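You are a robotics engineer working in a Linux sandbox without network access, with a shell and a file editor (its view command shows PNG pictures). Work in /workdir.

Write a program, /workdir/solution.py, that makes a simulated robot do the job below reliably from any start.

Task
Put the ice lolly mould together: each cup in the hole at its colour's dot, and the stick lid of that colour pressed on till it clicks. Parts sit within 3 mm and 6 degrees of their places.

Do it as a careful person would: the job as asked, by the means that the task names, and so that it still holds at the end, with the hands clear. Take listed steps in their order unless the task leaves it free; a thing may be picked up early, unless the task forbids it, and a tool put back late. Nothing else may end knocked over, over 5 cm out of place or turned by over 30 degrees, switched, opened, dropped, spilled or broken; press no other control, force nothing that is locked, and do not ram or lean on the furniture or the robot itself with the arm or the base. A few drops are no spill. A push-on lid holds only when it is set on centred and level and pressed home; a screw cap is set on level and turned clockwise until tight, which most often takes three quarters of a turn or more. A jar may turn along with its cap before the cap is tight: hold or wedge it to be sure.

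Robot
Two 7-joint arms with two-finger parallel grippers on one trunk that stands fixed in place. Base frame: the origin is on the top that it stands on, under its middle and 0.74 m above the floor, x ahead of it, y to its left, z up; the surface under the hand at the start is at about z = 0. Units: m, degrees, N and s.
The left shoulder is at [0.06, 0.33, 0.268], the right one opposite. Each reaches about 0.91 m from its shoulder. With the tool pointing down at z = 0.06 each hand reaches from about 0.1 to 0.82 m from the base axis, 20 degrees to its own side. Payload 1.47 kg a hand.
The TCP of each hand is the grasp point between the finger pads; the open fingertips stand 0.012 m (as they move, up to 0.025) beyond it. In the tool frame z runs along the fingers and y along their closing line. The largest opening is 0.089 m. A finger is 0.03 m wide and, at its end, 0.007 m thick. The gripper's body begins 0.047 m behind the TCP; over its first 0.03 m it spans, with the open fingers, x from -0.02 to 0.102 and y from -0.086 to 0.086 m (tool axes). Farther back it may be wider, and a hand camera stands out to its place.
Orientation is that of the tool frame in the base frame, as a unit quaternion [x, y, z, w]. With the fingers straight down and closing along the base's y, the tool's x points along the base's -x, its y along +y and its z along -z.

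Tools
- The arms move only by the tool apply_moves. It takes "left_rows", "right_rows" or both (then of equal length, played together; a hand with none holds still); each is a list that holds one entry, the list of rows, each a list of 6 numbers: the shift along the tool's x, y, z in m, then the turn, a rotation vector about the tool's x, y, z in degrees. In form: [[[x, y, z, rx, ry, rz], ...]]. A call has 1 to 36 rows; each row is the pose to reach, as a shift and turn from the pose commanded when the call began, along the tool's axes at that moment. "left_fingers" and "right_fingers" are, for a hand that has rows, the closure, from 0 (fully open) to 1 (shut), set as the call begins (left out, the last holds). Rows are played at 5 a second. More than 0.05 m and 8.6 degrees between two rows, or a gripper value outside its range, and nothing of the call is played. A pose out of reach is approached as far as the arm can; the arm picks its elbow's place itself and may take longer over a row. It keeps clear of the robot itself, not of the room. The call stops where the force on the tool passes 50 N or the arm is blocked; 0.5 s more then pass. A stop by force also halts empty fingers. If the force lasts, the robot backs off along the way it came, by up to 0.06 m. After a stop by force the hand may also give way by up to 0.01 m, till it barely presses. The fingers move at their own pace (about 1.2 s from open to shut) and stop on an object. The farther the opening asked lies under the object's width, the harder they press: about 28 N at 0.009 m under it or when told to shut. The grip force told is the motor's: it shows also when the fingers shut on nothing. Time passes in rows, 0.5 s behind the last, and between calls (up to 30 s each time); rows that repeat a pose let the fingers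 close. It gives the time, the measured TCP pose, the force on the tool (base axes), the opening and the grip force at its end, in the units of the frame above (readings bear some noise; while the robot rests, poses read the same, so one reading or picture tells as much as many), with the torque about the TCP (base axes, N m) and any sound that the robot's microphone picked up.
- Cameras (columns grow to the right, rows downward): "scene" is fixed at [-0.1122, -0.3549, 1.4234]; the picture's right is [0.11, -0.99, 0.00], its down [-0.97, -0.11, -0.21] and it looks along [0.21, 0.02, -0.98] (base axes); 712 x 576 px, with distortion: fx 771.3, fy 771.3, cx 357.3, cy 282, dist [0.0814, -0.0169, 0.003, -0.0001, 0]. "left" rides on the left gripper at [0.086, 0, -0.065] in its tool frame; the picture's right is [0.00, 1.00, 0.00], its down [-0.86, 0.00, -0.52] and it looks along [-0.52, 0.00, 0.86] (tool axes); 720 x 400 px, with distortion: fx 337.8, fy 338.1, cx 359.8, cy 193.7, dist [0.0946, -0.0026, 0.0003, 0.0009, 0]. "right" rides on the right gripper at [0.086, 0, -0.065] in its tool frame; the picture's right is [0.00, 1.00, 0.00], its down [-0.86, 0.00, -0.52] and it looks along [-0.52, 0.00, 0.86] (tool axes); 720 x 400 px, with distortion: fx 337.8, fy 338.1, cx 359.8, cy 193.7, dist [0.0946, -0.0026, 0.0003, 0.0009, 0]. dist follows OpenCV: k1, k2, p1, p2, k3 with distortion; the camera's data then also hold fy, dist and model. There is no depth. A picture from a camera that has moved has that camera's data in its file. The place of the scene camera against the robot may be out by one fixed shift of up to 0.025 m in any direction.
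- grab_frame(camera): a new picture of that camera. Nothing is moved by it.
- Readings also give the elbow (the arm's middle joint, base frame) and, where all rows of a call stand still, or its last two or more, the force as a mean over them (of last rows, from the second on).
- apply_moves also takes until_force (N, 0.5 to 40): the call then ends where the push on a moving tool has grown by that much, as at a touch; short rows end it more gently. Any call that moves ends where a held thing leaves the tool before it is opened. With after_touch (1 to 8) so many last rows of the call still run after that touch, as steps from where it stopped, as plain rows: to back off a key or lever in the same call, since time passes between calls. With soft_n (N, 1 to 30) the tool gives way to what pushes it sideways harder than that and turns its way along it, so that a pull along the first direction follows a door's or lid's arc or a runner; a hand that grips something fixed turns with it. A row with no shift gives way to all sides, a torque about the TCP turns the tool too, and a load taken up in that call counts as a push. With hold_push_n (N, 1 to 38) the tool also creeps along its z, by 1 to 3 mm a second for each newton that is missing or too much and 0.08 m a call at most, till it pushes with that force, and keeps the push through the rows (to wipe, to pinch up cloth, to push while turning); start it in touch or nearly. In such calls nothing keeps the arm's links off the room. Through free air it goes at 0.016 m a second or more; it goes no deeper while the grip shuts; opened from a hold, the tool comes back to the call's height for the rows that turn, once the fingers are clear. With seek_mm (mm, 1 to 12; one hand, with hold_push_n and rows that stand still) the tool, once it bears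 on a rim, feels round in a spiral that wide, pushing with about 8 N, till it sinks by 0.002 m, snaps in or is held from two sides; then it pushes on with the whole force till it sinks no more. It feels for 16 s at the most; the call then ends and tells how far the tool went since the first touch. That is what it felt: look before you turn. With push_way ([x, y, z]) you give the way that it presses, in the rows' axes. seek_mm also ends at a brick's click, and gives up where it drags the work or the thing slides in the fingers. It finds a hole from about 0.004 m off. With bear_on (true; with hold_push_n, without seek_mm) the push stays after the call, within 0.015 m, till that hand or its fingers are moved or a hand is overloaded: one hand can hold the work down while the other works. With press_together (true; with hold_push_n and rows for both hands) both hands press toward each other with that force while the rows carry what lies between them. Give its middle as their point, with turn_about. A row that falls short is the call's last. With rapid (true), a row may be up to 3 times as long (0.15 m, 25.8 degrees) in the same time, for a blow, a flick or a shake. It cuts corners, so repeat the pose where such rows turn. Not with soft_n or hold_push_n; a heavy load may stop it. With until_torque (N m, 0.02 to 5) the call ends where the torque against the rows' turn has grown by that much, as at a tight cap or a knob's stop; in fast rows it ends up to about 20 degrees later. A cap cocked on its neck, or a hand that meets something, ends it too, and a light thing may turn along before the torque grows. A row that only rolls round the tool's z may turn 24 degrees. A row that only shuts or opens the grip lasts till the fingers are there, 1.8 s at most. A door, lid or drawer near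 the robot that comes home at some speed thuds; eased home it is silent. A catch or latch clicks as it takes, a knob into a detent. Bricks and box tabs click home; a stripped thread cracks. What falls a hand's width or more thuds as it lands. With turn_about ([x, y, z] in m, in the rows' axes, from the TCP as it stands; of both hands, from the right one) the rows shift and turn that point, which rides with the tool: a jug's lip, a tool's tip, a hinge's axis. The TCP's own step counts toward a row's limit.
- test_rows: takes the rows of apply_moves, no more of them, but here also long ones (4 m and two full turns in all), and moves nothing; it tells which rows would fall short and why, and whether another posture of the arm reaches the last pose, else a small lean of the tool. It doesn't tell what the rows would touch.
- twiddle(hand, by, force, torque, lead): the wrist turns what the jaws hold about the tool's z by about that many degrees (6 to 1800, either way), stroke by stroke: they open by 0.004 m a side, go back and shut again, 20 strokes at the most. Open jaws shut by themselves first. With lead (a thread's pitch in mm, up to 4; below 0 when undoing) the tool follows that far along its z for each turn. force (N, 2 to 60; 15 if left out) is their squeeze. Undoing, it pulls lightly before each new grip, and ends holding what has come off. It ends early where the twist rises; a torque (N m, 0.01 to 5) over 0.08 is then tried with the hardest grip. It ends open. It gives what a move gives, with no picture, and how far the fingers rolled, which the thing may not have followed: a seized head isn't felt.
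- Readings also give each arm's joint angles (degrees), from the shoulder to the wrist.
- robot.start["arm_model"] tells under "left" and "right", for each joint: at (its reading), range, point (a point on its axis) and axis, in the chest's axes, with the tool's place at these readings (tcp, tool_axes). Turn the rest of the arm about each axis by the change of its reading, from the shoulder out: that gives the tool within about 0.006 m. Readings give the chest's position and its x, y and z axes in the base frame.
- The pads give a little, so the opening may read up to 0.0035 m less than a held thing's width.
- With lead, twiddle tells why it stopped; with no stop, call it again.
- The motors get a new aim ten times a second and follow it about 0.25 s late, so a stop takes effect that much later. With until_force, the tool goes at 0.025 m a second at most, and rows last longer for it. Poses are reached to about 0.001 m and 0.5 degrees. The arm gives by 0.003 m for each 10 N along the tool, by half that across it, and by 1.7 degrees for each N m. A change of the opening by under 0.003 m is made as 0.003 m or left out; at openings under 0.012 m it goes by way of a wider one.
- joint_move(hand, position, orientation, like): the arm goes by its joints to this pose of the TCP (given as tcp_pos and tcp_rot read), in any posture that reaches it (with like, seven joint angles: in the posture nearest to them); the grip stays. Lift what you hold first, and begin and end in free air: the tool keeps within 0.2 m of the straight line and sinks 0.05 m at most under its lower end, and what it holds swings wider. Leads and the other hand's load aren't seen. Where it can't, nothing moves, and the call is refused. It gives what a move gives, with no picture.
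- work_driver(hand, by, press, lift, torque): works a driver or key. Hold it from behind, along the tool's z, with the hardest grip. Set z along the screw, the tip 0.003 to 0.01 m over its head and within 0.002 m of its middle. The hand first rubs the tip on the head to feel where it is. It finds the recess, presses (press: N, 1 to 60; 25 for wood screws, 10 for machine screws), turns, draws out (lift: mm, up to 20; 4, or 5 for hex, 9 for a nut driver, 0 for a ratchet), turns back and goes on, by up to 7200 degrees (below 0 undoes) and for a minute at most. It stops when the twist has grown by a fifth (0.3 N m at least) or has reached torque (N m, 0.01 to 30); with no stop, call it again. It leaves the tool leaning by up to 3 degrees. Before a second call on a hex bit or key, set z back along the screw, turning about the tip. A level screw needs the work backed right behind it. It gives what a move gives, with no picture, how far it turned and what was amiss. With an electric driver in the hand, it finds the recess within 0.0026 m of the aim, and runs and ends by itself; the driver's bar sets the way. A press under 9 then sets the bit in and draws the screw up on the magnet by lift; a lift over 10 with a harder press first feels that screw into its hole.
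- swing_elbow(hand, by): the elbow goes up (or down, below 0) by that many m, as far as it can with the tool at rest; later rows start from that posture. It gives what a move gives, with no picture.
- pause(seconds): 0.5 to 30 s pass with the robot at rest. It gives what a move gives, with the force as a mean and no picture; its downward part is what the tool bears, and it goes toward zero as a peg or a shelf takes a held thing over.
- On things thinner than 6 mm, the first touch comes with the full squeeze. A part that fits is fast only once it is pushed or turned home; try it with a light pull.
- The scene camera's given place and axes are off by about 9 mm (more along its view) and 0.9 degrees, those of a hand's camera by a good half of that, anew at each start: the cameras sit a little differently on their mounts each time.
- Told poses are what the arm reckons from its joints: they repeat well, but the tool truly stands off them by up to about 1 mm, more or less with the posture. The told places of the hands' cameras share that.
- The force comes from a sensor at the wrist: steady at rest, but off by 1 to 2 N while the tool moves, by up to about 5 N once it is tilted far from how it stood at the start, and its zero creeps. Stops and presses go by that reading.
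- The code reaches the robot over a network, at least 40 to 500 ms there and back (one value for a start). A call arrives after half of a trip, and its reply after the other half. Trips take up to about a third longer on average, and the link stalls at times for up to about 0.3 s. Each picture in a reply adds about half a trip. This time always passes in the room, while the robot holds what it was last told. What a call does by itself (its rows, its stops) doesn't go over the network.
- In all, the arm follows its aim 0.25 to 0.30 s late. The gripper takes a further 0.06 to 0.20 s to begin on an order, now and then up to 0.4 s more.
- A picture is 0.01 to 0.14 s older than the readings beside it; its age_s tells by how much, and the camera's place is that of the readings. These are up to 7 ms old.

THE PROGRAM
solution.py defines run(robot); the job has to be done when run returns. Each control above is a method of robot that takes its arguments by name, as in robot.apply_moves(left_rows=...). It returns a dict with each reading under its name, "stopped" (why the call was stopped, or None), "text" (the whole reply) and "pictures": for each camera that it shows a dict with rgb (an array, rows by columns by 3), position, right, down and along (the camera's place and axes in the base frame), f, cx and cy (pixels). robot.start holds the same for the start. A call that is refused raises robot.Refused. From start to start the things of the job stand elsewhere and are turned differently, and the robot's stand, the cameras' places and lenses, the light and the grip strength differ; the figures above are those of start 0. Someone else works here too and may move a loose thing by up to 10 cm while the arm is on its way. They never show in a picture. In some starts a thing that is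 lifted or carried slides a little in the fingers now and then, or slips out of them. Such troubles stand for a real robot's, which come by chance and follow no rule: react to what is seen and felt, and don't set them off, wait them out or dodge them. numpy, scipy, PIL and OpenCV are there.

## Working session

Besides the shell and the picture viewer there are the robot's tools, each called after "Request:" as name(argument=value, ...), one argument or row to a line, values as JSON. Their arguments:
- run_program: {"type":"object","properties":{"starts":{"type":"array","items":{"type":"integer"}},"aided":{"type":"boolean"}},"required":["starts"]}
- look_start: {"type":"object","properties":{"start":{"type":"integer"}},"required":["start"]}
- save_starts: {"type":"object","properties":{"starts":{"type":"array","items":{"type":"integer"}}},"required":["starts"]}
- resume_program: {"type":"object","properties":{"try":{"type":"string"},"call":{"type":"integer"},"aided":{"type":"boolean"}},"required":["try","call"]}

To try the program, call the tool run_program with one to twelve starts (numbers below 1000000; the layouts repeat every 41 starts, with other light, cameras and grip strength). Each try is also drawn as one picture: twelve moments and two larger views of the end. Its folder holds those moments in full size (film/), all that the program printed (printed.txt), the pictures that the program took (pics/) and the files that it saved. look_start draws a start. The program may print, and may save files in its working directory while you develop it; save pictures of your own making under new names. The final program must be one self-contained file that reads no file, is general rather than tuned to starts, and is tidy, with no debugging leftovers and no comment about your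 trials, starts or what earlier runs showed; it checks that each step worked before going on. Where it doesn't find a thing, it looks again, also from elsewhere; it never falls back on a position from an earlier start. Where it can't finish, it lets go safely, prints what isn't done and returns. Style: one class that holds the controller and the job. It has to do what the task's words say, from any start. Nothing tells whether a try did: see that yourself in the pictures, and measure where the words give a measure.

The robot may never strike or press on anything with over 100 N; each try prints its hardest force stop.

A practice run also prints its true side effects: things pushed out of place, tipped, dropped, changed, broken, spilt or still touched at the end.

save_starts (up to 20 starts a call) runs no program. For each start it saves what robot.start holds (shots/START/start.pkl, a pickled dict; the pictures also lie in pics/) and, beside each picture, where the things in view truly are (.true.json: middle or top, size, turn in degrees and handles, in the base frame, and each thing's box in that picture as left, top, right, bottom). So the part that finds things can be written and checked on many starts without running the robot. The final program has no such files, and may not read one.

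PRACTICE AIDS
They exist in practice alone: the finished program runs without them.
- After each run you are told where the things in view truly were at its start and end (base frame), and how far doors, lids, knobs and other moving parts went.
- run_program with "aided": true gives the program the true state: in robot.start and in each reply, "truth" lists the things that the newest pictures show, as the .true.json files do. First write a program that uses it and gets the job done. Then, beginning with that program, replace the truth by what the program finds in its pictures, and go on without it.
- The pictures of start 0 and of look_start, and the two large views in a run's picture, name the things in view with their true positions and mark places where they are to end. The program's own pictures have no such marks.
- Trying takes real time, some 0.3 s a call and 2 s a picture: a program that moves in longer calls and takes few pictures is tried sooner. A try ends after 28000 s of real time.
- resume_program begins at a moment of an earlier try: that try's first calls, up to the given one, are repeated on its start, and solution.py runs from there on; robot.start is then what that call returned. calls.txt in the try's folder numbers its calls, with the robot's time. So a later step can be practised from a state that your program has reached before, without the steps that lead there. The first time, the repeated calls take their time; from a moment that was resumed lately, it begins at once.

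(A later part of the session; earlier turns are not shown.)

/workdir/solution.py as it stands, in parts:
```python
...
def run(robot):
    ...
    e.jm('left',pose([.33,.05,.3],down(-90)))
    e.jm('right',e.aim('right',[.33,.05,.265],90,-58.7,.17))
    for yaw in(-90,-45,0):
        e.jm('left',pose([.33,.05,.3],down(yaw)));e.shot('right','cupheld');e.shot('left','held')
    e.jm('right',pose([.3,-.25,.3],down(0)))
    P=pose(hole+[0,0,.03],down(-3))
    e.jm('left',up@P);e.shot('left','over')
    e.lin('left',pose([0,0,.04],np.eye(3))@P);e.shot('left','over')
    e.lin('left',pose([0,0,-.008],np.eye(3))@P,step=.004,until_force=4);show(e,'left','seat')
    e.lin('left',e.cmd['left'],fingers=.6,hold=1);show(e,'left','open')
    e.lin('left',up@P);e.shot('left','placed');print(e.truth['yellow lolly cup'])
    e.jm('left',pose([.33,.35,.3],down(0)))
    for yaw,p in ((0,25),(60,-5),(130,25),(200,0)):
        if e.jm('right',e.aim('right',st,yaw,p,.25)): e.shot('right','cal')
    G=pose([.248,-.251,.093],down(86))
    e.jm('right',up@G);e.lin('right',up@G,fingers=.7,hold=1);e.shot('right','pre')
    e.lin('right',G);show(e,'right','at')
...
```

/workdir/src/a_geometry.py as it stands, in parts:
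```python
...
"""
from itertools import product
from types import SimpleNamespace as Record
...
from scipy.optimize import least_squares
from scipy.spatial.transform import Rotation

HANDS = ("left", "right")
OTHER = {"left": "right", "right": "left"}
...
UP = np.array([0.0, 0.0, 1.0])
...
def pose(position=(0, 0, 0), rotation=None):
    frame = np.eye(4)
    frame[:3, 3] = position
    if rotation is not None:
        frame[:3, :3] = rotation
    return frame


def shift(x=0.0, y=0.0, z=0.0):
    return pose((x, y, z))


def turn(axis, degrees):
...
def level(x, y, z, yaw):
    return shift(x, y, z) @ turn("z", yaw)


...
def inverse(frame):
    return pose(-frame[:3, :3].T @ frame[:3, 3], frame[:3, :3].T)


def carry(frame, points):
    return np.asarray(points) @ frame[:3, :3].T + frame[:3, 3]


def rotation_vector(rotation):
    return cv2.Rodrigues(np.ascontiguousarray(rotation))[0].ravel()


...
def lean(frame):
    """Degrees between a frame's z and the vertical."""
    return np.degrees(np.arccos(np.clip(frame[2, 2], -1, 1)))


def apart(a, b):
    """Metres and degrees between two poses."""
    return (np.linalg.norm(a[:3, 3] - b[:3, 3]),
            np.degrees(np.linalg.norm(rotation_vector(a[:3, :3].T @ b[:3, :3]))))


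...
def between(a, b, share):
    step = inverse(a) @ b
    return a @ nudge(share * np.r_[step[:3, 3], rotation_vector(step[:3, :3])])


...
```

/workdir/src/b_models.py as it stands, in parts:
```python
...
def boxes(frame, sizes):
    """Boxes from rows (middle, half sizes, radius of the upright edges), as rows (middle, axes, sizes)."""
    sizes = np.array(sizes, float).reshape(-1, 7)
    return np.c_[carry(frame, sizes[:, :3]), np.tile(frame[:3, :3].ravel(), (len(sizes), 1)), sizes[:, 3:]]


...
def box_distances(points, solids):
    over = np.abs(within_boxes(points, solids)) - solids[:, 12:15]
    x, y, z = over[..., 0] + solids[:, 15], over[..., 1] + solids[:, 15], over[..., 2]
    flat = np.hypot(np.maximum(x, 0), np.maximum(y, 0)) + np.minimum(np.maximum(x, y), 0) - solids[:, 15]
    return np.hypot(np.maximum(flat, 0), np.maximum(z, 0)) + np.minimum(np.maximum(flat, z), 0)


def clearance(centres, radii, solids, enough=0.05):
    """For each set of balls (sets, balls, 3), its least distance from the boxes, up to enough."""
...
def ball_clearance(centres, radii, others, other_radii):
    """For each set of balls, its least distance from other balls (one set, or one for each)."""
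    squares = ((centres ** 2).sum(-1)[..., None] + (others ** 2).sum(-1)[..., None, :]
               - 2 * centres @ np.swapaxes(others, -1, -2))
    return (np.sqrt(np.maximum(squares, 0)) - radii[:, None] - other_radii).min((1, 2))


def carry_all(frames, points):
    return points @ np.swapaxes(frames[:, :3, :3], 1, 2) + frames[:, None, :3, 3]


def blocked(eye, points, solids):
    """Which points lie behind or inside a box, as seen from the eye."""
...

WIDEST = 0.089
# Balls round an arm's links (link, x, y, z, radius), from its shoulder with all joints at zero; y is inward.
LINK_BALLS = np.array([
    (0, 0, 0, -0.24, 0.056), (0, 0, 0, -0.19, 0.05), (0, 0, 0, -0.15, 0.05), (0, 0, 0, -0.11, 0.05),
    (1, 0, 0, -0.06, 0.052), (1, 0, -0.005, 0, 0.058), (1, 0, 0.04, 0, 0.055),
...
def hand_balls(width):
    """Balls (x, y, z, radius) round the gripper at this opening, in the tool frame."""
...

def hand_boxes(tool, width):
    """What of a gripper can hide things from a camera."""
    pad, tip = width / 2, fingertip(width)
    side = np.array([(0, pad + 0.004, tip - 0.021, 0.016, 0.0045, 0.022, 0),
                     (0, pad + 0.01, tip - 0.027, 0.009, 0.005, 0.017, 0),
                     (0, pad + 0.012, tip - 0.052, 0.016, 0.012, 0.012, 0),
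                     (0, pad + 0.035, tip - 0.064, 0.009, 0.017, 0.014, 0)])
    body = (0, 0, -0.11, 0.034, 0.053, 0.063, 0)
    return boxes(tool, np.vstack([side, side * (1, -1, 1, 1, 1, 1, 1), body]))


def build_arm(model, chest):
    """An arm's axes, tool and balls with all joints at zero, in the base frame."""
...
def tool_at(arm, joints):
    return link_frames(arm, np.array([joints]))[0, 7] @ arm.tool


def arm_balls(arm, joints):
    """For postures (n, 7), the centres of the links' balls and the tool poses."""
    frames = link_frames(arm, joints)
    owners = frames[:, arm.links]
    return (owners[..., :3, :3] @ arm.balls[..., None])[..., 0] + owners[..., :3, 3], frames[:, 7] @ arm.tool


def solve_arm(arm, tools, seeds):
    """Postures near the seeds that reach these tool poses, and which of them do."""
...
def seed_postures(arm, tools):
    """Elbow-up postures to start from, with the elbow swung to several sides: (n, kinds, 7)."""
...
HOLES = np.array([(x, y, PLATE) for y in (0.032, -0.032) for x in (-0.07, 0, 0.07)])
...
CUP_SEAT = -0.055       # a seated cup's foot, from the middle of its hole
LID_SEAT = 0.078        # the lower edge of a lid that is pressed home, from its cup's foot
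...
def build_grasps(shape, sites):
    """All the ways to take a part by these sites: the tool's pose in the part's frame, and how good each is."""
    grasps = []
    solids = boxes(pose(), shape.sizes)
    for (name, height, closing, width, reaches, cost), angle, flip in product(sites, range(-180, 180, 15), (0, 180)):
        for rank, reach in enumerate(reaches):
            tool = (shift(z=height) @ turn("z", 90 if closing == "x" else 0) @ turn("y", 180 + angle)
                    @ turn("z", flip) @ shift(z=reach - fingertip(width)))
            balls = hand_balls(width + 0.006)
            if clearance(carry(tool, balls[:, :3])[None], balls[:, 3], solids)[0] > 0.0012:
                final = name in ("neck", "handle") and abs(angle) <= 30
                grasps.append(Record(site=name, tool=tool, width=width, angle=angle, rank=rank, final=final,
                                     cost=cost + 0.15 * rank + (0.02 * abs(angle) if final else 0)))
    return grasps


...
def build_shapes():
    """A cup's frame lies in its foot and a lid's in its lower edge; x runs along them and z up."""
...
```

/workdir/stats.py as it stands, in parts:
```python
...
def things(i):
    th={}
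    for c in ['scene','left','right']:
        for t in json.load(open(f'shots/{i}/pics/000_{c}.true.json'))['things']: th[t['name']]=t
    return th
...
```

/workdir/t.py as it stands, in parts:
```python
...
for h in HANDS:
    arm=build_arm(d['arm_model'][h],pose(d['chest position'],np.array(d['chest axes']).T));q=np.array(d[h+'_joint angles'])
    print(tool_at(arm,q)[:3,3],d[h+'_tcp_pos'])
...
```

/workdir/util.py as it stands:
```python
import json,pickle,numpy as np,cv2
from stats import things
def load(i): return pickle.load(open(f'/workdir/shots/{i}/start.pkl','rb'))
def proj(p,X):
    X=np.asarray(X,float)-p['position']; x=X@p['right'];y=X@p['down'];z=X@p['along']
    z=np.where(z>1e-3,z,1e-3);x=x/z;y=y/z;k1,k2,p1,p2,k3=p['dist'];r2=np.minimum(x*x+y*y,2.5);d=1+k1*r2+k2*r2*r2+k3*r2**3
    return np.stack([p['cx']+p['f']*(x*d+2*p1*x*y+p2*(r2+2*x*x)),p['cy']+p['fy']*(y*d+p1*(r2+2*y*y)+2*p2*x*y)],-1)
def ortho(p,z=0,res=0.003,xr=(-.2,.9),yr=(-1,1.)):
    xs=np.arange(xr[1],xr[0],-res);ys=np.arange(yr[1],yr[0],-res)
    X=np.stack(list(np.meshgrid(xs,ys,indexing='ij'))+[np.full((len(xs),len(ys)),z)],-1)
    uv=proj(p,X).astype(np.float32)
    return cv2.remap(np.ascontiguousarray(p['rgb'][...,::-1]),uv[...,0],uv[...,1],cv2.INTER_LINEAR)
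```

View /workdir/start0/pics/000_scene.png

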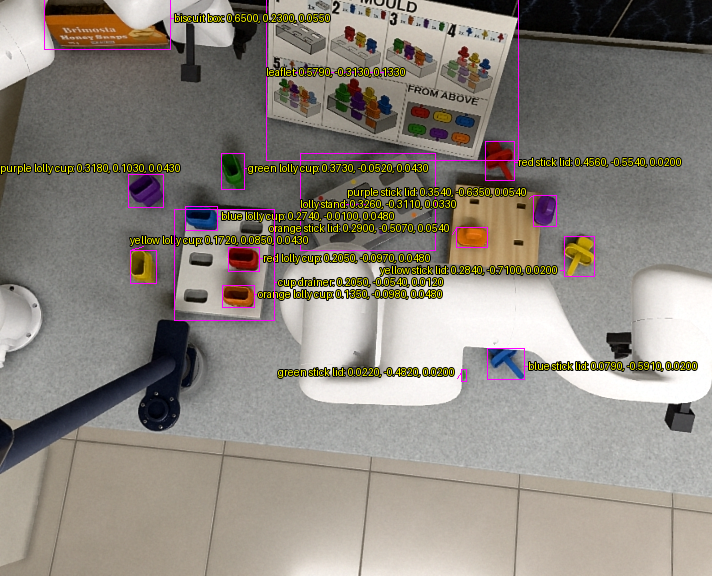

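View /workdir/runs/007_start3/film.png

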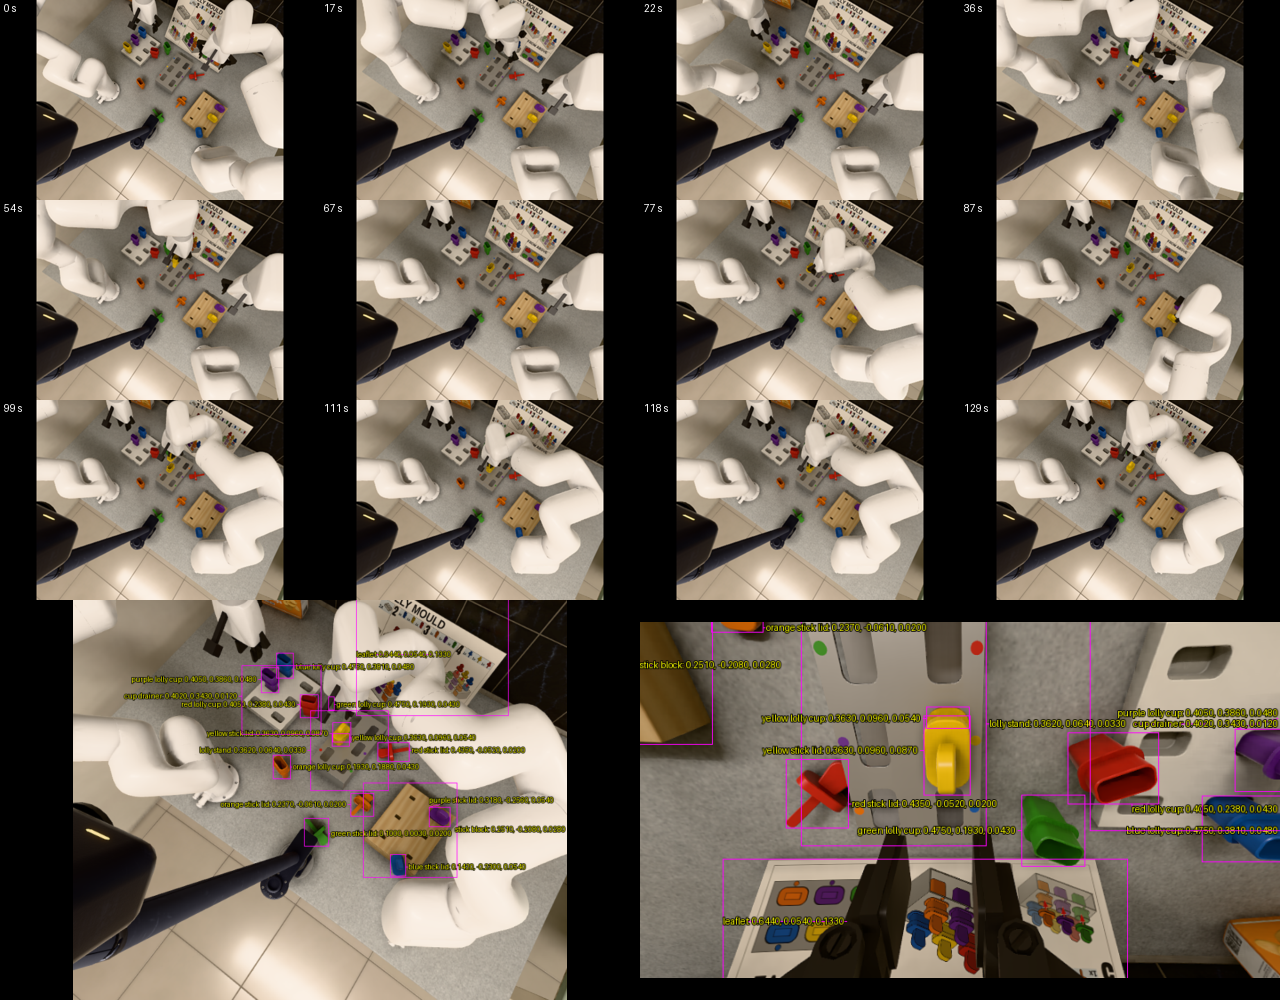

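```bash
cd /workdir; cat > src/d_control.py <<'EOF'
# ---------------------------------------------------------------- the controller and the job

BACK_WALL = 0.71
TRAVEL_HEIGHT = 0.135   # between steps the fingers and what they hold stay this high, over all loose things
PARKED = {"left": (0, -70, 0, 110, 0, 95, -90), "right": (-25, -70, 0, 110, 0, 95, -90)}
JOINT_WEIGHTS = np.array([1, 1, 0.8, 0.8, 0.5, 0.5, 0.3])


class LollyMould:
    def __init__(self, robot):
        self.robot = robot
        self.reading = robot.start
        chest = pose(self.reading["chest position"], np.array(self.reading["chest axes"]).T)
        self.arms = {hand: build_arm(self.reading["arm_model"][hand], chest) for hand in HANDS}
        self.mounts = dict.fromkeys(HANDS)
        self.random = np.random.default_rng(0)
        shapes = build_shapes()
        self.parts = {(kind, colour): Record(
            kind=kind, colour=colour, name=f"{COLOURS[colour]} {kind}", shape=shapes[kind], pose=None, last=None,
            views=[], hand=None, grip=None, grasp=None, misses=[], done=False)
            for kind in ("cup", "lid") for colour in range(len(COLOURS))}
        self.stand = None
        self.holes = None
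        self.fixtures = {}
        self.left_wall = 0.475
        self.surveyed = False
        self.views = []

    # ------------------------------------------------------------ readings

    def tool(self, hand):
        return pose(self.reading[f"{hand}_tcp_pos"], Rotation.from_quat(self.reading[f"{hand}_tcp_rot"]).as_matrix())

    def joints(self, hand):
        return np.array(self.reading[f"{hand}_joint angles"], float)

    def width(self, hand):
        return float(np.clip(self.reading[f"{hand}_width"], 0, WIDEST))

    def force(self, hand):
        return np.array(self.reading.get(f"{hand}_mean force") or self.reading[f"{hand}_contact_force"], float)

    def load(self, hand):
        return next((part for part in self.parts.values() if part.hand == hand), None)

    def note(self, reply):
        self.reading = reply
        for part in self.parts.values():
            if part.hand:
                part.pose = self.tool(part.hand) @ part.grip
        return not reply["stopped"]

    # ------------------------------------------------------------ what is in the way

    def solids(self, *but):
        """Boxes for the room and for all that stands on the table, but for these parts."""
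        found = [MAST, boxes(pose(), [(0.3, 0, -0.1, 1, 2, 0.1, 0), (BACK_WALL + 0.5, 0, 0.5, 0.5, 2, 2, 0),
                                      (0, self.left_wall + 0.5, 0.5, 2, 0.5, 2, 0)])]
        if self.stand is not None:
            found.append(boxes(self.stand, STAND))
        for name, frame in self.fixtures.items():
            found += [boxes(frame @ offset, size) for offset, size in FIXTURES[name].solids]
        if "leaflet" not in self.fixtures:
            found.append(boxes(shift(0.44) @ LEAFLET_FACE, (0.2, 0, 0, 0.2, 1, 0.15, 0)))
        found += [boxes(part.pose, part.shape.sizes) for part in self.parts.values()
                  if part.pose is not None and not part.hand and not any(part is other for other in but)]
        return np.vstack(found)

    def body(self, hand, postures, width=None):
        """An arm in these postures as balls: its links, and its gripper with what that holds."""
        arm, part = self.arms[hand], self.load(hand)
        links, tools = arm_balls(arm, np.atleast_2d(postures).astype(float))
        balls = padded_hand(self.width(hand) if width is None else width)
        if part:
            balls = np.vstack([balls, np.c_[carry(part.grip, part.shape.skin[::3]),
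                                            np.full(len(part.shape.skin[::3]), 0.003)]])
        return Record(links=links, radii=arm.radii, order=arm.links, tools=tools,
                      hand=carry_all(tools, balls[:, :3]), sizes=balls[:, 3])

    def arm_room(self, body, solids, other):
        """The room to spare between an arm's links and the things, its own base and the other arm."""
        moving, wrist, base = body.order > 1, body.order > 5, body.order < 3
        links, radii = body.links[:, moving], body.radii[moving]
        return np.min([
            clearance(links, radii + 0.012, solids),
            ball_clearance(body.links[:, wrist], body.radii[wrist] + 0.02, body.links[:, base], body.radii[base]),
            ball_clearance(body.hand, body.sizes + 0.012, body.links[:, base], body.radii[base]),
            ball_clearance(links, radii + 0.03, other.links, other.radii),
            ball_clearance(links, radii + 0.02, other.hand, other.sizes),
            ball_clearance(body.hand, body.sizes + 0.02, other.links, other.radii)], axis=0)

    def travel_room(self, hand, postures, solids, other):
        """The room to spare for an arm that travels freely in these postures."""
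        body = self.body(hand, postures)
        return np.min([self.arm_room(body, solids, other),
                       clearance(body.hand, body.sizes + 0.012, solids),
                       ball_clearance(body.hand, body.sizes + 0.015, other.hand, other.sizes),
                       (body.hand[..., 2] - body.sizes).min(1) - TRAVEL_HEIGHT + 0.02], axis=0)

    def strain(self, hand, postures):
        """How awkward each posture is: twisted, stretched, or near the end of a joint's range."""
        arm = self.arms[hand]
        spare = np.minimum(postures - arm.low, arm.high - postures)
        return (0.004 * np.abs(postures[:, 2]) + 0.002 * np.abs(postures[:, 4])
                + 0.03 * np.maximum(15 - spare, 0).sum(1) + 0.03 * np.maximum(40 - postures[:, 3], 0)
                + 0.03 * np.maximum(25 - np.abs(postures[:, 5]), 0))

    def reach(self, hand, paths):
        """Postures along paths of tool poses (paths, poses, 4, 4), for several elbow places each.

        Gives the index of the path, the postures and their strain, for all that the arm can follow.
        """
        arm = self.arms[hand]
        seeds = seed_postures(arm, paths[:, 0])
        index = np.repeat(np.arange(len(paths)), seeds.shape[1])
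        postures = seeds.reshape(-1, 1, 7)
        for k in range(paths.shape[1]):
            found, good = solve_arm(arm, paths[index, k], postures[:, -1])
            if k:
                good &= np.abs(found - postures[:, -1]).max(1) < 45
            index, postures = index[good], np.concatenate([postures, found[:, None]], axis=1)[good]
        postures = postures[:, 1:]
        return index, postures, self.strain(hand, postures.reshape(-1, 7)).reshape(-1, paths.shape[1]).max(1)

    # ------------------------------------------------------------ moves

    def route(self, hand, goal):
        """Postures that lead to the goal, clear of everything."""
        arm, start = self.arms[hand], self.joints(hand)
        solids, other = self.solids(), self.body(OTHER[hand], self.joints(OTHER[hand]))
        nodes = np.array([start, goal], float)
        ends = np.minimum(self.travel_room(hand, nodes, solids, other) - 0.002, 0)

        def free(a, b):
            track = np.linspace(a, b, int(np.abs((b - a) * JOINT_WEIGHTS).max() / 2.5) + 2)
            allowed = np.min([end * np.clip(2 - np.abs(track - node).max(1) / 15, 0, 1)
                              for end, node in zip(ends, nodes)], axis=0)
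            return all((self.travel_room(hand, track[k::4], solids, other) >= allowed[k::4]).all()
                       for k in (2, 0, 1, 3) if k < len(track))

        known = {}
        for spread in (0, 12, 25, 45):
            if spread:
                share = self.random.choice([0, 0.25, 0.5, 0.75, 1], (150, 1))
                extra = start + share * (nodes[1] - start) + self.random.normal(0, spread, (150, 7))
                extra[:, 1] -= self.random.uniform(0, spread, 150)
                extra = np.clip(extra, arm.low + 3, arm.high - 3)
                nodes = np.vstack([nodes, extra[self.travel_room(hand, extra, solids, other) > 0.008][:40]])
            lengths = np.linalg.norm((nodes[:, None] - nodes) * JOINT_WEIGHTS, axis=2) + 15
            for _ in range(120):
                for edge in known:
                    lengths[edge] = lengths[edge[::-1]] = lengths[edge] if known[edge] else np.inf
                before = dijkstra(lengths, indices=1, return_predecessors=True)[1]
                if before[0] < 0:
                    break
                path = [0]
                while path[-1] != 1:
                    path.append(before[path[-1]])
                for edge in zip(path, path[1:]):
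                    if edge not in known:
                        known[edge] = free(nodes[edge[0]], nodes[edge[1]])
                    if not known[edge]:
                        break
                else:
                    return nodes[path]
        raise RuntimeError(f"no free way for the {hand} arm")

    def travel(self, hand, goal):
        """Moves an arm by its joints to a posture, in stretches short enough for it to keep to the route."""
        for _ in range(3):
            route = self.route(hand, goal)
            stops = [stop for a, b in zip(route, route[1:]) for stop in
                     np.linspace(a, b, int(np.abs((b - a) * JOINT_WEIGHTS).max() / 40) + 2)[1:]]
            for stop in stops:
                tool = tool_at(self.arms[hand], stop)
                try:
                    arrived = self.note(self.robot.joint_move(
                        hand=hand, position=tool[:3, 3].tolist(), like=stop.tolist(),
                        orientation=Rotation.from_matrix(tool[:3, :3]).as_quat().tolist()))
                except self.robot.Refused as refusal:
                    raise RuntimeError(f"the {hand} arm refused a move: {refusal}") from None
                if not arrived:
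                    raise RuntimeError(f"the {hand} arm was stopped: {self.reading['stopped']}")
                if np.abs(self.joints(hand) - stop)[:4].max() > 8:
                    break
            if apart(self.tool(hand), tool_at(self.arms[hand], goal))[0] < 0.005:
                return
        raise RuntimeError(f"the {hand} arm did not get there")

    def slide(self, hand, *tools, step=0.025, guard=None, opening=None):
        """Moves the tool straight through these poses; tells whether it got there without a stop."""
        start = last = self.tool(hand)
        rows = []
        for tool in tools:
            metres, degrees = apart(last, tool)
            count = int(max(metres / step, degrees / 5)) + 1
            for k in range(1, count + 1):
                row = inverse(start) @ between(last, tool, k / count)
                rows.append([*row[:3, 3].tolist(), *np.degrees(rotation_vector(row[:3, :3])).tolist()])
            last = tool
        if len(rows) > 35:
            return self.slide(hand, *tools, step=step * 1.3, guard=guard, opening=opening)
        orders = {f"{hand}_rows": [rows + rows[-1:]]}
        if guard:
            orders["until_force"] = guard
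        if opening is not None:
            orders[f"{hand}_fingers"] = float(np.clip(1 - opening / WIDEST, 0, 1))
        return self.note(self.robot.apply_moves(**orders))

    def fingers(self, hand, opening):
        self.note(self.robot.apply_moves(**{f"{hand}_rows": [[[0.0] * 6] * 2],
                                            f"{hand}_fingers": float(np.clip(1 - opening / WIDEST, 0, 1))}))

    def raised(self, tool, width, part=None, grip=None):
        """The tool pose straight above this one, from which the arm can travel."""
        lowest = carry(tool, hand_balls(width)[:, :3])[:, 2].min()
        if part:
            lowest = min(lowest, carry(tool @ grip, part.shape.corners)[:, 2].min())
        return shift(z=max(TRAVEL_HEIGHT + 0.018 * bool(part) - lowest, 0)) @ tool

    def way_out(self, tool, width, part=None, grip=None):
        """Two tool poses that lead up out of the things on the table, and the room that this way leaves."""
        solids, balls = self.solids(part), hand_balls(width)
        sideways = [(way * np.cos(angle), way * np.sin(angle), 0.002)
                    for way in (0.012, 0.03, 0.055) for angle in np.radians(np.arange(0, 360, 30))]
        offsets = [0.04 * UP, -0.04 * tool[:3, 2]] + sideways if part else [-0.045 * tool[:3, 2], 0.04 * UP]
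        if part:
            skin = carry(grip, part.shape.skin)
            # What a part stands in does not hold it back.
            around = solids[box_distances(carry(tool, skin), solids).min(0) > -0.004]
            around = around if len(around) < len(solids) - 1 or part.pose is None else around
        best = None
        for offset in offsets:
            first = shift(*offset) @ tool
            way = [first, self.raised(first, width, part, grip)]
            track = np.array([between(a, b, share) for a, b in zip([tool] + way, way)
                              for share in np.linspace(0, 1, 9)])
            rooms = [clearance(carry_all(track, balls[:, :3]), balls[:, 3], solids)]
            if part:
                rooms.append(clearance(carry_all(track, skin), 0.0, around))
            room = min(gaps.min() - min(gaps[0], 0.001) for gaps in rooms)
            if best is None or room > best[1]:
                best = way, room
            if room > -0.0015:
                break
        return best

    def rise(self, hand):
        """Brings a hand up to where it can travel."""
        part, tool = self.load(hand), self.tool(hand)
        held = (part, part.grip) if part else ()
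        if self.raised(tool, self.width(hand), *held)[2, 3] > tool[2, 3] + 0.01:
            first, top = self.way_out(tool, self.width(hand), *held)[0]
            self.slide(hand, first, step=0.012)
            self.slide(hand, top)

    def park(self, hand):
        if np.abs(self.joints(hand) - PARKED[hand]).max() > 10:
            self.rise(hand)
            self.travel(hand, PARKED[hand])
EOF
python - <<'EOF'
import pickle,numpy as np
from util import *
s=load(0)
for h in('left','right'): print(s['arm_model'][h]['range'])
for i in range(0,41,2):
    s=load(i);print(i,s['left_tcp_pos'],s['left_joint angles'],s['right_tcp_pos'],s['right_joint angles'])
L=pickle.load(open('runs/007_start3/log.pkl','rb'))
for l in L: print(l['tag'],l['cam'],l['q'][l['cam']],l['tcp'][l['cam']][:3,3])
EOF
```

```text
[[-175.0, 175.0], [-116.0, 118.0], [-175.0, 175.0], [-3.0, 181.0], [-175.0, 175.0], [-95.0, 178.0], [-175.0, 175.0]]
[[-175.0, 175.0], [-116.0, 118.0], [-175.0, 175.0], [-3.0, 181.0], [-175.0, 175.0], [-95.0, 178.0], [-175.0, 175.0]]
0 [0.5127, -0.0304, 0.2626] [24.8, 21.2, 17.1, 84.7, -6.4, 75.1, -137.4] [0.0685, -0.7308, 0.3708] [-79.3, -14.6, -8.0, 108.6, -2.1, 85.9, 93.0]
2 [0.3171, -0.0465, 0.371] [49.8, -3.9, 5.5, 97.8, 0.4, 86.1, -124.7] [0.3297, -0.3257, 0.3668] [58.9, -52.4, -31.6, 126.4, -24.9, 100.3, -146.4]
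4 [0.3478, 0.3055, 0.3489] [55.7, -46.6, -31.4, 128.1, -22.3, 93.7, -148.6] [0.3901, -0.0339, 0.2933] [38.3, -6.9, 3.4, 113.7, 0.4, 73.1, -138.5]
6 [0.3821, 0.0848, 0.2951] [47.8, -14.5, -9.4, 120.8, -2.5, 73.6, -140.6] [0.4126, -0.2823, 0.3181] [84.6, -49.8, -50.8, 122.6, -36.3, 93.4, -136.3]
8 [0.492, -0.011, 0.3311] [21.9, 15.6, 20.0, 81.3, -5.3, 84.1, -138.3] [0.3813, -0.5043, 0.2904] [-59.8, -24.9, 26.1, 128.1, 11.1, 74.8, 141.2]
10 [0.4473, 0.4165, 0.3291] [-37.3, -17.3, 21.0, 116.7, 6.2, 79.6, 161.7] [0.4627, -0.0029, 0.2752] [29.4, 8.2, 10.5, 99.4, -1.5, 72.6, -139.7]
12 [0.3088, 0.6436, 0.263] [-31.2, -15.3, -18.4, 126.2, -5.1, 68.5, 132.8] [0.452, -0.1003, 0.2733] [30.3, -4.4, 0.0, 114.4, 0.0, 70.0, -149.7]
14 [0.4721, 0.2971, 0.2639] [71.1, -24.8, -57.6, 122.7, -21.8, 72.4, -157.0] [0.3849, -0.0717, 0.3247] [39.0, -12.5, -0.5, 114.2, -0.1, 78.3, -141.4]
16 [0.3886, 0.0489, 0.3276] [32.8, -9.2, 7.1, 110.5, 1.2, 78.7, -140.5] [0.4864, -0.3129, 0.2716] [74.1, -23.8, -62.2, 119.2, -21.8, 73.6, -159.5]
18 [0.4247, 0.1833, 0.2744] [73.5, -23.8, -44.3, 125.4, -17.1, 72.9, -143.1] [0.445, -0.1258, 0.267] [44.5, -8.0, -15.7, 118.9, -2.3, 69.0, -150.1]
20 [0.5057, 0.028, 0.2782] [12.4, 12.8, 24.6, 94.1, -5.6, 74.2, -141.9] [0.454, -0.4804, 0.3671] [-67.5, -14.5, 40.0, 105.3, 9.3, 85.9, 150.9]
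22 [0.4118, 0.2114, 0.3159] [37.6, -22.0, -15.7, 123.4, -5.9, 77.9, -155.8] [0.4511, -0.222, 0.2686] [93.4, -37.4, -62.2, 122.4, -33.2, 79.2, -136.1]
24 [0.3191, 0.0326, 0.3711] [44.3, -15.7, 3.9, 109.6, 1.1, 86.1, -132.1] [0.372, -0.2753, 0.3009] [70.4, -47.9, -41.6, 132.2, -29.6, 87.8, -139.1]
26 [0.4108, 0.2129, 0.3162] [83.7, -37.2, -48.4, 122.0, -27.0, 85.2, -135.8] [0.3795, -0.0963, 0.3239] [48.0, -16.6, -10.1, 117.9, -2.9, 78.3, -141.1]
28 [0.4243, 0.4803, 0.2828] [-66.7, -21.3, 38.2, 124.2, 13.6, 73.3, 145.6] [0.4622, 0.0194, 0.3194] [32.4, 10.9, 9.7, 88.7, -1.9, 80.5, -137.7]
30 [0.4452, 0.1261, 0.2756] [51.6, -8.7, -22.3, 117.8, -3.5, 70.3, -149.3] [0.3955, -0.2403, 0.3438] [76.4, -39.2, -42.5, 120.8, -25.3, 90.2, -139.0]
32 [0.3538, 0.5344, 0.3525] [-58.1, -24.6, 18.0, 119.1, 7.4, 84.6, 137.7] [0.4629, 0.0032, 0.2748] [29.4, 8.9, 11.1, 98.6, -1.8, 72.6, -139.2]
34 [0.4102, 0.4573, 0.3644] [-65.0, -25.6, 34.4, 114.2, 14.2, 87.5, 146.1] [0.4619, -0.0307, 0.262] [24.3, 5.0, 12.9, 105.5, -1.2, 69.6, -142.4]
36 [0.3897, 0.0364, 0.3231] [32.0, -7.5, 9.0, 109.4, 1.2, 78.0, -139.3] [0.3817, -0.437, 0.2992] [-59.4, -33.4, 31.9, 130.5, 17.0, 79.2, 144.6]
38 [0.3162, -0.0504, 0.3708] [49.8, -3.3, 6.0, 97.1, 0.4, 86.2, -124.4] [0.384, -0.5133, 0.2987] [-63.3, -24.0, 28.1, 125.6, 11.4, 76.1, 139.9]
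40 [0.3808, 0.0905, 0.3609] [47.9, -15.1, -9.5, 110.5, -2.5, 84.3, -141.0] [0.3528, -0.1692, 0.3401] [62.4, -31.7, -24.8, 124.5, -12.8, 84.9, -137.9]
cal left [  29.     8.1    3.2  107.7   12.5   85.9 -151.1] [0.3849 0.0636 0.2193]
cal left [ 13.4 -28.3  22.  145.9  15.   56.9 145.7] [0.3336 0.1134 0.2098]
cal left [ 22.3  -8.5  33.4 127.8 -21.   67.5 114.4] [0.3476 0.0462 0.2197]
cal left [ 20.7  -4.1  18.2 123.6   1.5  60.4  17.9] [0.4033 0.0488 0.2145]
pre left [ -6.9 -36.6  -5.2 155.1  -3.5  61.4  76.4] [0.3351 0.3909 0.1916]
held left [ -7.9 -36.6  -4.3 155.2  -2.9  61.5  75.9] [0.3347 0.391  0.1917]
cupheld right [ 20.5 -32.8   6.7 150.8  73.6  56.5  75.1] [ 0.3299 -0.0199  0.3044]
held left [ 22.2 -18.7  20.5 122.7   6.7  75.1 130. ] [0.3301 0.0498 0.3005]
cupheld right [ 20.5 -32.8   6.7 150.8  73.6  56.5  75.1] [ 0.3299 -0.0199  0.3045]
held left [ 17.3 -19.4  24.6 122.7   8.2  75.2 173.6] [0.3303 0.05   0.3001]
cupheld right [ 20.5 -32.8   6.7 150.8  73.6  56.5  75.1] [ 0.3299 -0.0199  0.3045]
held left [  42.5  -17.6    3.   123.     1.1   74.5 -134.9] [0.3301 0.0506 0.2998]
over left [  39.7  -14.2   -2.   137.3   -0.6   57.1 -144.7] [0.3636 0.096  0.1955]
over left [  39.6   -8.6   -1.9  142.6   -0.4   46.1 -144.8] [0.3634 0.0961 0.1356]
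placed left [  39.1  -14.9   -1.5  137.9   -0.4   56.5 -145.4] [0.3631 0.0966 0.1964]
cal right [  30.5   23.9   15.3   87.7   11.3   87.4 -136.9] [0.3847 0.0644 0.2191]
cal right [ 29.9  -8.2  20.8 129.5   4.4  53.6 168.1] [0.3336 0.0152 0.2102]
cal right [ 39.8  16.   28.7 101.1 -29.9  79.3 127.8] [0.347  0.082  0.2188]
cal right [ 34.   13.4  17.5 103.1  -4.3  64.1  32.9] [0.4034 0.0792 0.2145]
pre right [  7.1 -60.1  13.9 165.2  12.3  74.4 104.6] [ 0.2482 -0.2507  0.1929]
lidheld right [  7.  -60.2  13.8 165.2  12.2  74.6 104.5] [ 0.2476 -0.2512  0.1934]
lidover right [  35.    10.4   21.2  104.1   -4.2   66.1 -119.4] [0.3627 0.0959 0.2334]
lidover right [  35.2   16.3   20.8  112.2   -7.3   52.6 -117.3] [0.3634 0.0957 0.1423]
done right [  33.7   10.5   22.6  104.1   -4.4   66.1 -119.2] [0.3629 0.0958 0.2335]
```

```bash
cd /workdir; cat > src/f_plan.py <<'EOF'

    # ------------------------------------------------------------ planning

    def seat(self, part):
        """Where a part belongs."""
        cup = self.parts["cup", part.colour]
        if part.kind == "lid" and cup.done:
            return cup.pose @ shift(z=LID_SEAT)
        place = self.stand @ shift(*HOLES[self.holes[part.colour]]) @ shift(z=CUP_SEAT)
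        return place @ shift(z=LID_SEAT) if part.kind == "lid" else place

    def workable(self, hand, paths, costs, solids):
        """The paths that an arm can follow while the other is parked, cheapest first: index, postures, cost."""
        if not len(paths):
            return
        index, postures, strains = self.reach(hand, np.array(paths))
        costs = np.array(costs)[index] + strains
        other = self.body(OTHER[hand], PARKED[OTHER[hand]])
        told = set()
        for k in np.argsort(costs):
            if index[k] not in told and self.arm_room(self.body(hand, postures[k]), solids, other).min() > 0:
                told.add(index[k])
                yield index[k], postures[k], costs[k]

    def plan_puts(self, hand, part, grips, width, targets, costs):
        """The ways to bring a part, held in one of these grips, down to one of these poses and to let it go."""
        solids, balls = self.solids(part), padded_hand(width + 0.008)
        ways = []
        for (number, grip), (target, cost) in product(enumerate(grips), zip(targets, costs)):
            tool = target @ inverse(grip)
            if lean(tool) > 116:
                above = self.raised(tool, width, part, grip)
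                track = np.array([between(tool, above, share) for share in (0, 0.1, 0.2, 0.35, 0.5)])
                room = clearance(carry_all(track, balls[:, :3]), balls[:, 3], solids).min()
                if room > 0.0005:
                    ways.append(Record(number=number, target=target, path=[tool, above],
                                       cost=cost + 100 * max(0.005 - room, 0)))
        for k, postures, cost in self.workable(hand, [way.path for way in ways], [way.cost for way in ways], solids):
            yield Record(number=ways[k].number, target=ways[k].target, above=postures[-1], cost=cost)

    def plan_seating(self, hand, part, grips, width):
        seat = self.seat(part)
        return self.plan_puts(hand, part, grips, width, [seat, seat @ turn("z", 180)], [0, 0])

    def onward_costs(self, part):
        """For each hand and grasp, the cost of seating a part from there, with one handover at most."""
        grasps = part.shape.grasps
        direct = {hand: np.full(len(grasps), np.inf) for hand in HANDS}
        for hand, width in product(HANDS, {grasp.width for grasp in grasps if grasp.final}):
            finals = [k for k, grasp in enumerate(grasps) if grasp.final and grasp.width == width]
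            for put in self.plan_seating(hand, part, [inverse(grasps[k].tool) for k in finals], width):
                k = finals[put.number]
                direct[hand][k] = min(direct[hand][k], put.cost + grasps[k].cost)
        onward = {}
        for hand in HANDS:
            passed = [direct[OTHER[hand]][k] + handover_costs(part.shape, grasps[k])
                      for k in np.flatnonzero(np.isfinite(direct[OTHER[hand]]))]
            passed = np.min(passed or [np.inf], axis=0) + [grasp.cost for grasp in grasps]
            onward[hand] = np.minimum(direct[hand], passed)
        return onward

    def penalty(self, part, hand, grasp):
        """Grasps that have failed on a part are tried again last."""
        return sum(2.0 * (grasp is missed and hand == by) + 0.5 * (grasp.site == missed.site)
                   for by, missed in part.misses)

    def openings(self, part):
        """The grasps by which the fingers get at a part where it is."""
        solids = self.solids(part)
        for number, grasp in enumerate(part.shape.grasps):
            tool = part.pose @ grasp.tool
            if lean(tool) < 116:
                continue
            near = tool @ shift(z=-0.045)
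            path = [tool, near, shift(z=0.03) @ self.raised(near, grasp.width)]
            track = np.array([between(tool, near, share) for share in (0, 0.25, 0.5, 0.75)]
                             + [between(*path[1:], share) for share in (0, 0.2, 0.4, 0.7, 1)])
            shut = padded_hand(grasp.width)
            shut_room = clearance(carry_all(track[:1], shut[:, :3]), shut[:, 3], solids)[0]
            if shut_room < 0.0008:
                continue
            options = []
            for gap, cost in ((0.009, 0), (0.006, 0.1), (0.0035, 0.5)):
                balls = padded_hand(grasp.width + 2 * gap)
                room = min(shut_room, clearance(carry_all(track, balls[:, :3]), balls[:, 3], solids).min())
                if room > 0.0008:
                    options.append((cost + 150 * max(0.005 - room, 0), grasp.width + 2 * gap))
            if options:
                cost, opening = min(options)
                hidden = blocked(carry(near, LENS), carry(part.pose, part.shape.filling), solids).mean()
                yield Record(number=number, grasp=grasp, path=path, opening=opening,
                             cost=cost + 0.012 * (180 - lean(tool)) + 0.8 * hidden)

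    def plan_pick(self, part, onward=None, prefer=None):
        """The best way to take a part: for seating it if the onward costs are given, else just to move it."""
        solids, options = self.solids(part), list(self.openings(part))
        for passes in (1, 2):
            picks = []
            for hand in HANDS:
                costs = np.array([option.cost + self.penalty(part, hand, option.grasp) + (
                    option.grasp.cost if onward is None else onward[hand][option.number] if passes == 1 else
                    option.grasp.cost + np.min(handover_costs(part.shape, option.grasp) + onward[OTHER[hand]]))
                    - 0.6 * bool(prefer and prefer.hand == hand and prefer.grasp is option.grasp)
                    for option in options])
                usable = np.flatnonzero(np.isfinite(costs))
                for k, postures, cost in islice(self.workable(
                        hand, [options[k].path for k in usable], costs[usable], solids), 6):
                    option = options[usable[k]]
                    room = self.way_out(option.path[0], option.grasp.width, part, inverse(option.grasp.tool))[1]
                    picks.append(Record(hand=hand, grasp=option.grasp, opening=option.opening, path=option.path,
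                                        above=postures[-1], cost=cost + 300 * max(-room - 0.0015, 0)))
                    if room > -0.0015:
                        break
            if picks:
                return min(picks, key=lambda pick: pick.cost)
        raise RuntimeError(f"no hand gets at the {part.name}")

    def plan_handover(self, part, onward):
        """Where the hands meet and how the free one takes the part."""
        giver, taker = part.hand, OTHER[part.hand]
        held = Record(tool=inverse(part.grip), width=part.grasp.width, handovers=None)
        costs = (handover_costs(part.shape, held) + onward[taker]
                 + [self.penalty(part, taker, grasp) for grasp in part.shape.grasps])
        solids = self.solids()
        spots = np.array(list(product((0.27, 0.34, 0.41), (-0.2, -0.1, 0, 0.1, 0.2), (0.19, 0.25))))
        under = box_distances(spots * (1, 1, 0) + 0.045 * UP, solids[solids[:, 2] > 0]).min(1)
        spot_costs = 8 * np.maximum(0.07 - under, 0) + 4 * (spots[:, 2] - 0.19) + np.abs(spots[:, 1])
        good = np.argsort(spot_costs + self.random.uniform(0, 0.1, len(spots)))
        order = [k for k in np.argsort(costs)[:16] if np.isfinite(costs[k])]
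        for numbers, places in ((order[:4], good[:10]), (order[:4], good[10:]), (order[4:], good[::2])):
            meetings = []
            for number, place, bearing, tip, slope in product(numbers, places, (-50, -25, 0, 25, 50), (0, -25, 25),
                                                              (0, 30)):
                grasp = part.shape.grasps[number]
                own, new = held.tool[:3, 2], grasp.tool[:3, 2]
                up, across = -(own + new), (new - own) * self.arms[giver].side
                up, across = up / np.linalg.norm(up), across / np.linalg.norm(across)
                axes = pose(part.shape.middle, np.c_[np.cross(across, up), across, up])
                frame = level(*spots[place], bearing) @ turn("y", -slope) @ turn("x", tip) @ inverse(axes)
                meetings.append((grasp, frame @ held.tool, frame @ grasp.tool, costs[number] + spot_costs[place]))
            if not meetings:
                continue
            total = np.array([meeting[3] for meeting in meetings])
            chosen = {}
            for column, hand in enumerate((giver, taker), 1):
                index, postures, strains = self.reach(hand, np.array(
                    [(meeting[column], meeting[column] @ shift(z=-HANDOVER_GAP)) for meeting in meetings]))
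                least = np.full(len(meetings), np.inf)
                np.minimum.at(least, index, strains)
                total += least
                chosen[hand] = {index[k]: postures[k] for k in np.argsort(-strains)}
            for k in np.argsort(total)[:min(150, np.isfinite(total).sum())]:
                grasp = meetings[k][0]
                gives, takes = self.body(giver, chosen[giver][k]), self.body(taker, chosen[taker][k], grasp.width + 0.02)
                rooms = [self.arm_room(gives, solids, self.body(taker, chosen[taker][k][0], grasp.width + 0.02)),
                         self.arm_room(takes, solids, self.body(giver, chosen[giver][k][0]))]
                for body in (gives, takes):
                    rooms += [clearance(body.hand, body.sizes + 0.015, solids),
                              (body.hand[..., 2] - body.sizes).min(1) - TRAVEL_HEIGHT]
                if np.min(rooms) > 0.003:
                    return Record(grasp=grasp, meet=chosen[giver][k][0], wait=chosen[taker][k][1])
        raise RuntimeError(f"no way to pass the {part.name} on")

    def plan_set_down(self, part):
        """A free place on the table for a held part, near the hand and away from the stand."""
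        solids = self.solids(part)
        spots = np.array(list(product(np.arange(0.16, 0.5, 0.03), np.arange(-0.72, 0.5, 0.03), [0.03])))
        room = box_distances(spots, solids[solids[:, 2] > 0]).min(1)
        costs = (30 * np.maximum(0.11 - room, 0) + np.linalg.norm(spots - part.pose[:3, 3], axis=1)
                 + 3 * np.maximum(0.25 - np.hypot(spots[:, 0] - 0.06, np.abs(spots[:, 1]) - 0.33), 0))
        for rest in part.shape.rests if part.kind == "cup" else part.shape.rests[1:] + part.shape.rests[:1]:
            choices = list(product(np.argsort(costs)[:12], range(0, 360, 30), (0, 180)))
            targets = [level(*spots[k, :2], 0, yaw) @ shift(*-carry(rest, part.shape.middle)[:2]) @ rest
                       @ turn("z", flip) for k, yaw, flip in choices]
            put = next(self.plan_puts(part.hand, part, [part.grip], part.grasp.width, targets,
                                      [costs[k] for k, _, _ in choices]), None)
            if put:
                return put
        raise RuntimeError(f"no place to put the {part.name} down")
EOF
python - <<'EOF'
s=open('/workdir/src/b_models.py').read()
s=s.replace('''def hand_boxes(tool, width):''','''def padded_hand(width):
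    """The gripper's balls with a margin that grows with the distance from the fingertips."""
    balls = hand_balls(width)
    balls[:, 3] += 0.05 * np.maximum(-balls[:, 2] - 0.02, 0)
    return balls


def hand_boxes(tool, width):''')
s=s.replace('''WIDEST = 0.089
''','''WIDEST = 0.089
LENS = np.array([0.086, 0, -0.065])
HANDOVER_GAP = 0.075
''')
s=s.replace('''                grasps.append(Record(site=name, tool=tool, width=width, angle=angle, rank=rank, final=final,
                                     cost=cost + 0.15 * rank + (0.02 * abs(angle) if final else 0)))
    return grasps
''','''                grasps.append(Record(site=name, tool=tool, width=width, final=final, handovers=None,
                                     cost=cost + 0.15 * rank + (0.02 * abs(angle) if final else 0)))
    return grasps


def handover_costs(shape, grasp):
    """The cost of passing a part between this grasp and each of all its grasps; infinite where the hands collide."""
    if grasp.handovers is None:
        own = padded_hand(grasp.width + 0.012)
        centres = carry(grasp.tool, own[:, :3])
        grasp.handovers = np.full(len(shape.grasps), np.inf)
        for width in {other.width for other in shape.grasps}:
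            numbers = np.array([k for k, other in enumerate(shape.grasps) if other.width == width])
            tools = np.array([shape.grasps[k].tool for k in numbers])
            angles = np.degrees(np.arccos(np.clip(tools[:, :3, 2] @ grasp.tool[:3, 2], -1, 1)))
            fair = (angles > 55) & (angles < 155)
            balls = padded_hand(width + 0.012)
            gaps = ball_clearance(carry_all(tools[fair], balls[:, :3]), balls[:, 3], centres, own[:, 3])
            grasp.handovers[numbers[fair]] = np.where(
                gaps > 0.003, 1.5 + 100 * np.maximum(0.01 - gaps, 0) + 0.008 * np.abs(angles[fair] - 105), np.inf)
    return grasp.handovers
''')
open('/workdir/src/b_models.py','w').write(s)
s=open('/workdir/src/a_geometry.py').read()
s=s.replace('from itertools import product','from itertools import islice, product').replace('from scipy.spatial.transform','from scipy.sparse.csgraph import dijkstra\nfrom scipy.spatial.transform')
open('/workdir/src/a_geometry.py','w').write(s)
s=open('/workdir/src/d_control.py').read()
s=s.replace('''            around = around if len(around) < len(solids) - 1 or part.pose is None else around
''','')
open('/workdir/src/d_control.py','w').write(s)
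EOF
cat > build.py <<'EOF'
import glob
def source():
    out=''
    for f in sorted(glob.glob('/workdir/src/?_*.py')):
        t=open(f).read().rstrip('\n')+'\n'
        out+=t if not out or t.startswith('\n') else '\n\n'+t
    return out
if __name__=='__main__':
    open('/workdir/mould.py','w').write(source())
EOF
cat > truth.py <<'EOF'
from mould import *
def part_pose(t,kind):
    "pose from a truth entry (sign of tilt is ambiguous)"
    c=np.array(t['centre']);h=0.0425 if kind=='cup' else -0.002
    return [level(*c,t['yaw'])@turn(ax,s*t['tilt'])@shift(z=-h) for ax in 'xy' for s in(1,-1)]
def fixtures(th):
    f={}
    if 'leaflet' in th:
        t=th['leaflet'];f['leaflet']=level(*t['centre'][:2],0,(t['yaw']+90+90)%180-90)@shift(-.0965)
    if 'biscuit box' in th:
        t=th['biscuit box'];f['carton']=level(*t['centre'][:2],0,(t['yaw']+90+90)%180-90)@shift(-.0275)
    for n,k in(('stick block','block'),('cup drainer','drainer')):
        if n in th:
            t=th[n];f[k]=level(*t['centre'][:2],0,t['yaw']+(90 if t['size'][0]<t['size'][1] else 0))
    return f
EOF
python build.py; python - <<'EOF'
from stats import things
import numpy as np
for i in range(41):
    th=things(i)
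    miss=[f'{c} {k}' for c in ("red", "yellow", "blue", "green", "purple", "orange") for k in('lolly cup','stick lid') if f'{c} {k}' not in th]+[n for n in('lolly stand','leaflet','biscuit box','stick block','cup drainer') if n not in th]
    print(i,miss)
print(things(3)['stick block'])
print([ (t['name'],t['centre'],t['yaw'],t['tilt']) for t in things(5).values() if t['tilt']>20])
EOF
```

```text
0 ['stick block']
1 ['yellow lolly cup', 'biscuit box']
2 ['biscuit box']
3 ['biscuit box']
4 ['biscuit box']
5 ['purple lolly cup', 'biscuit box']
6 ['biscuit box']
7 ['biscuit box']
8 ['biscuit box']
9 ['biscuit box']
10 ['biscuit box']
11 ['orange lolly cup', 'biscuit box']
12 ['biscuit box']
13 ['biscuit box']
14 ['biscuit box']
15 ['biscuit box']
16 ['biscuit box']
17 ['biscuit box']
18 ['biscuit box']
19 ['biscuit box']
20 ['blue stick lid', 'biscuit box']
21 ['biscuit box']
22 ['biscuit box']
23 ['biscuit box']
24 ['biscuit box']
25 ['biscuit box']
26 ['biscuit box']
27 ['biscuit box']
28 ['stick block']
29 ['biscuit box']
30 ['biscuit box']
31 ['biscuit box']
32 ['yellow lolly cup', 'biscuit box']
33 ['biscuit box']
34 ['biscuit box']
35 ['biscuit box']
36 ['biscuit box']
37 ['biscuit box']
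38 ['biscuit box']
39 ['blue stick lid', 'biscuit box']
40 ['biscuit box']
{'name': 'stick block', 'centre': [0.251, -0.208, 0.028], 'size': [0.16, 0.2, 0.056], 'yaw': -94.0, 'tilt': 0, 'foot_top_z': [0.0, 0.056], 'box': [82, -25, 302, 70]}
[('yellow lolly cup', [0.192, 0.356, 0.015], -63.0, 82), ('red stick lid', [0.487, -0.202, 0.02], 40.0, 108), ('yellow stick lid', [0.376, -0.404, 0.02], 70.0, 108), ('blue stick lid', [0.252, -0.389, 0.02], 60.0, 108), ('purple stick lid', [0.601, -0.194, 0.02], 164.0, 108), ('orange stick lid', [0.36, -0.133, 0.02], 80.0, 108)]
```

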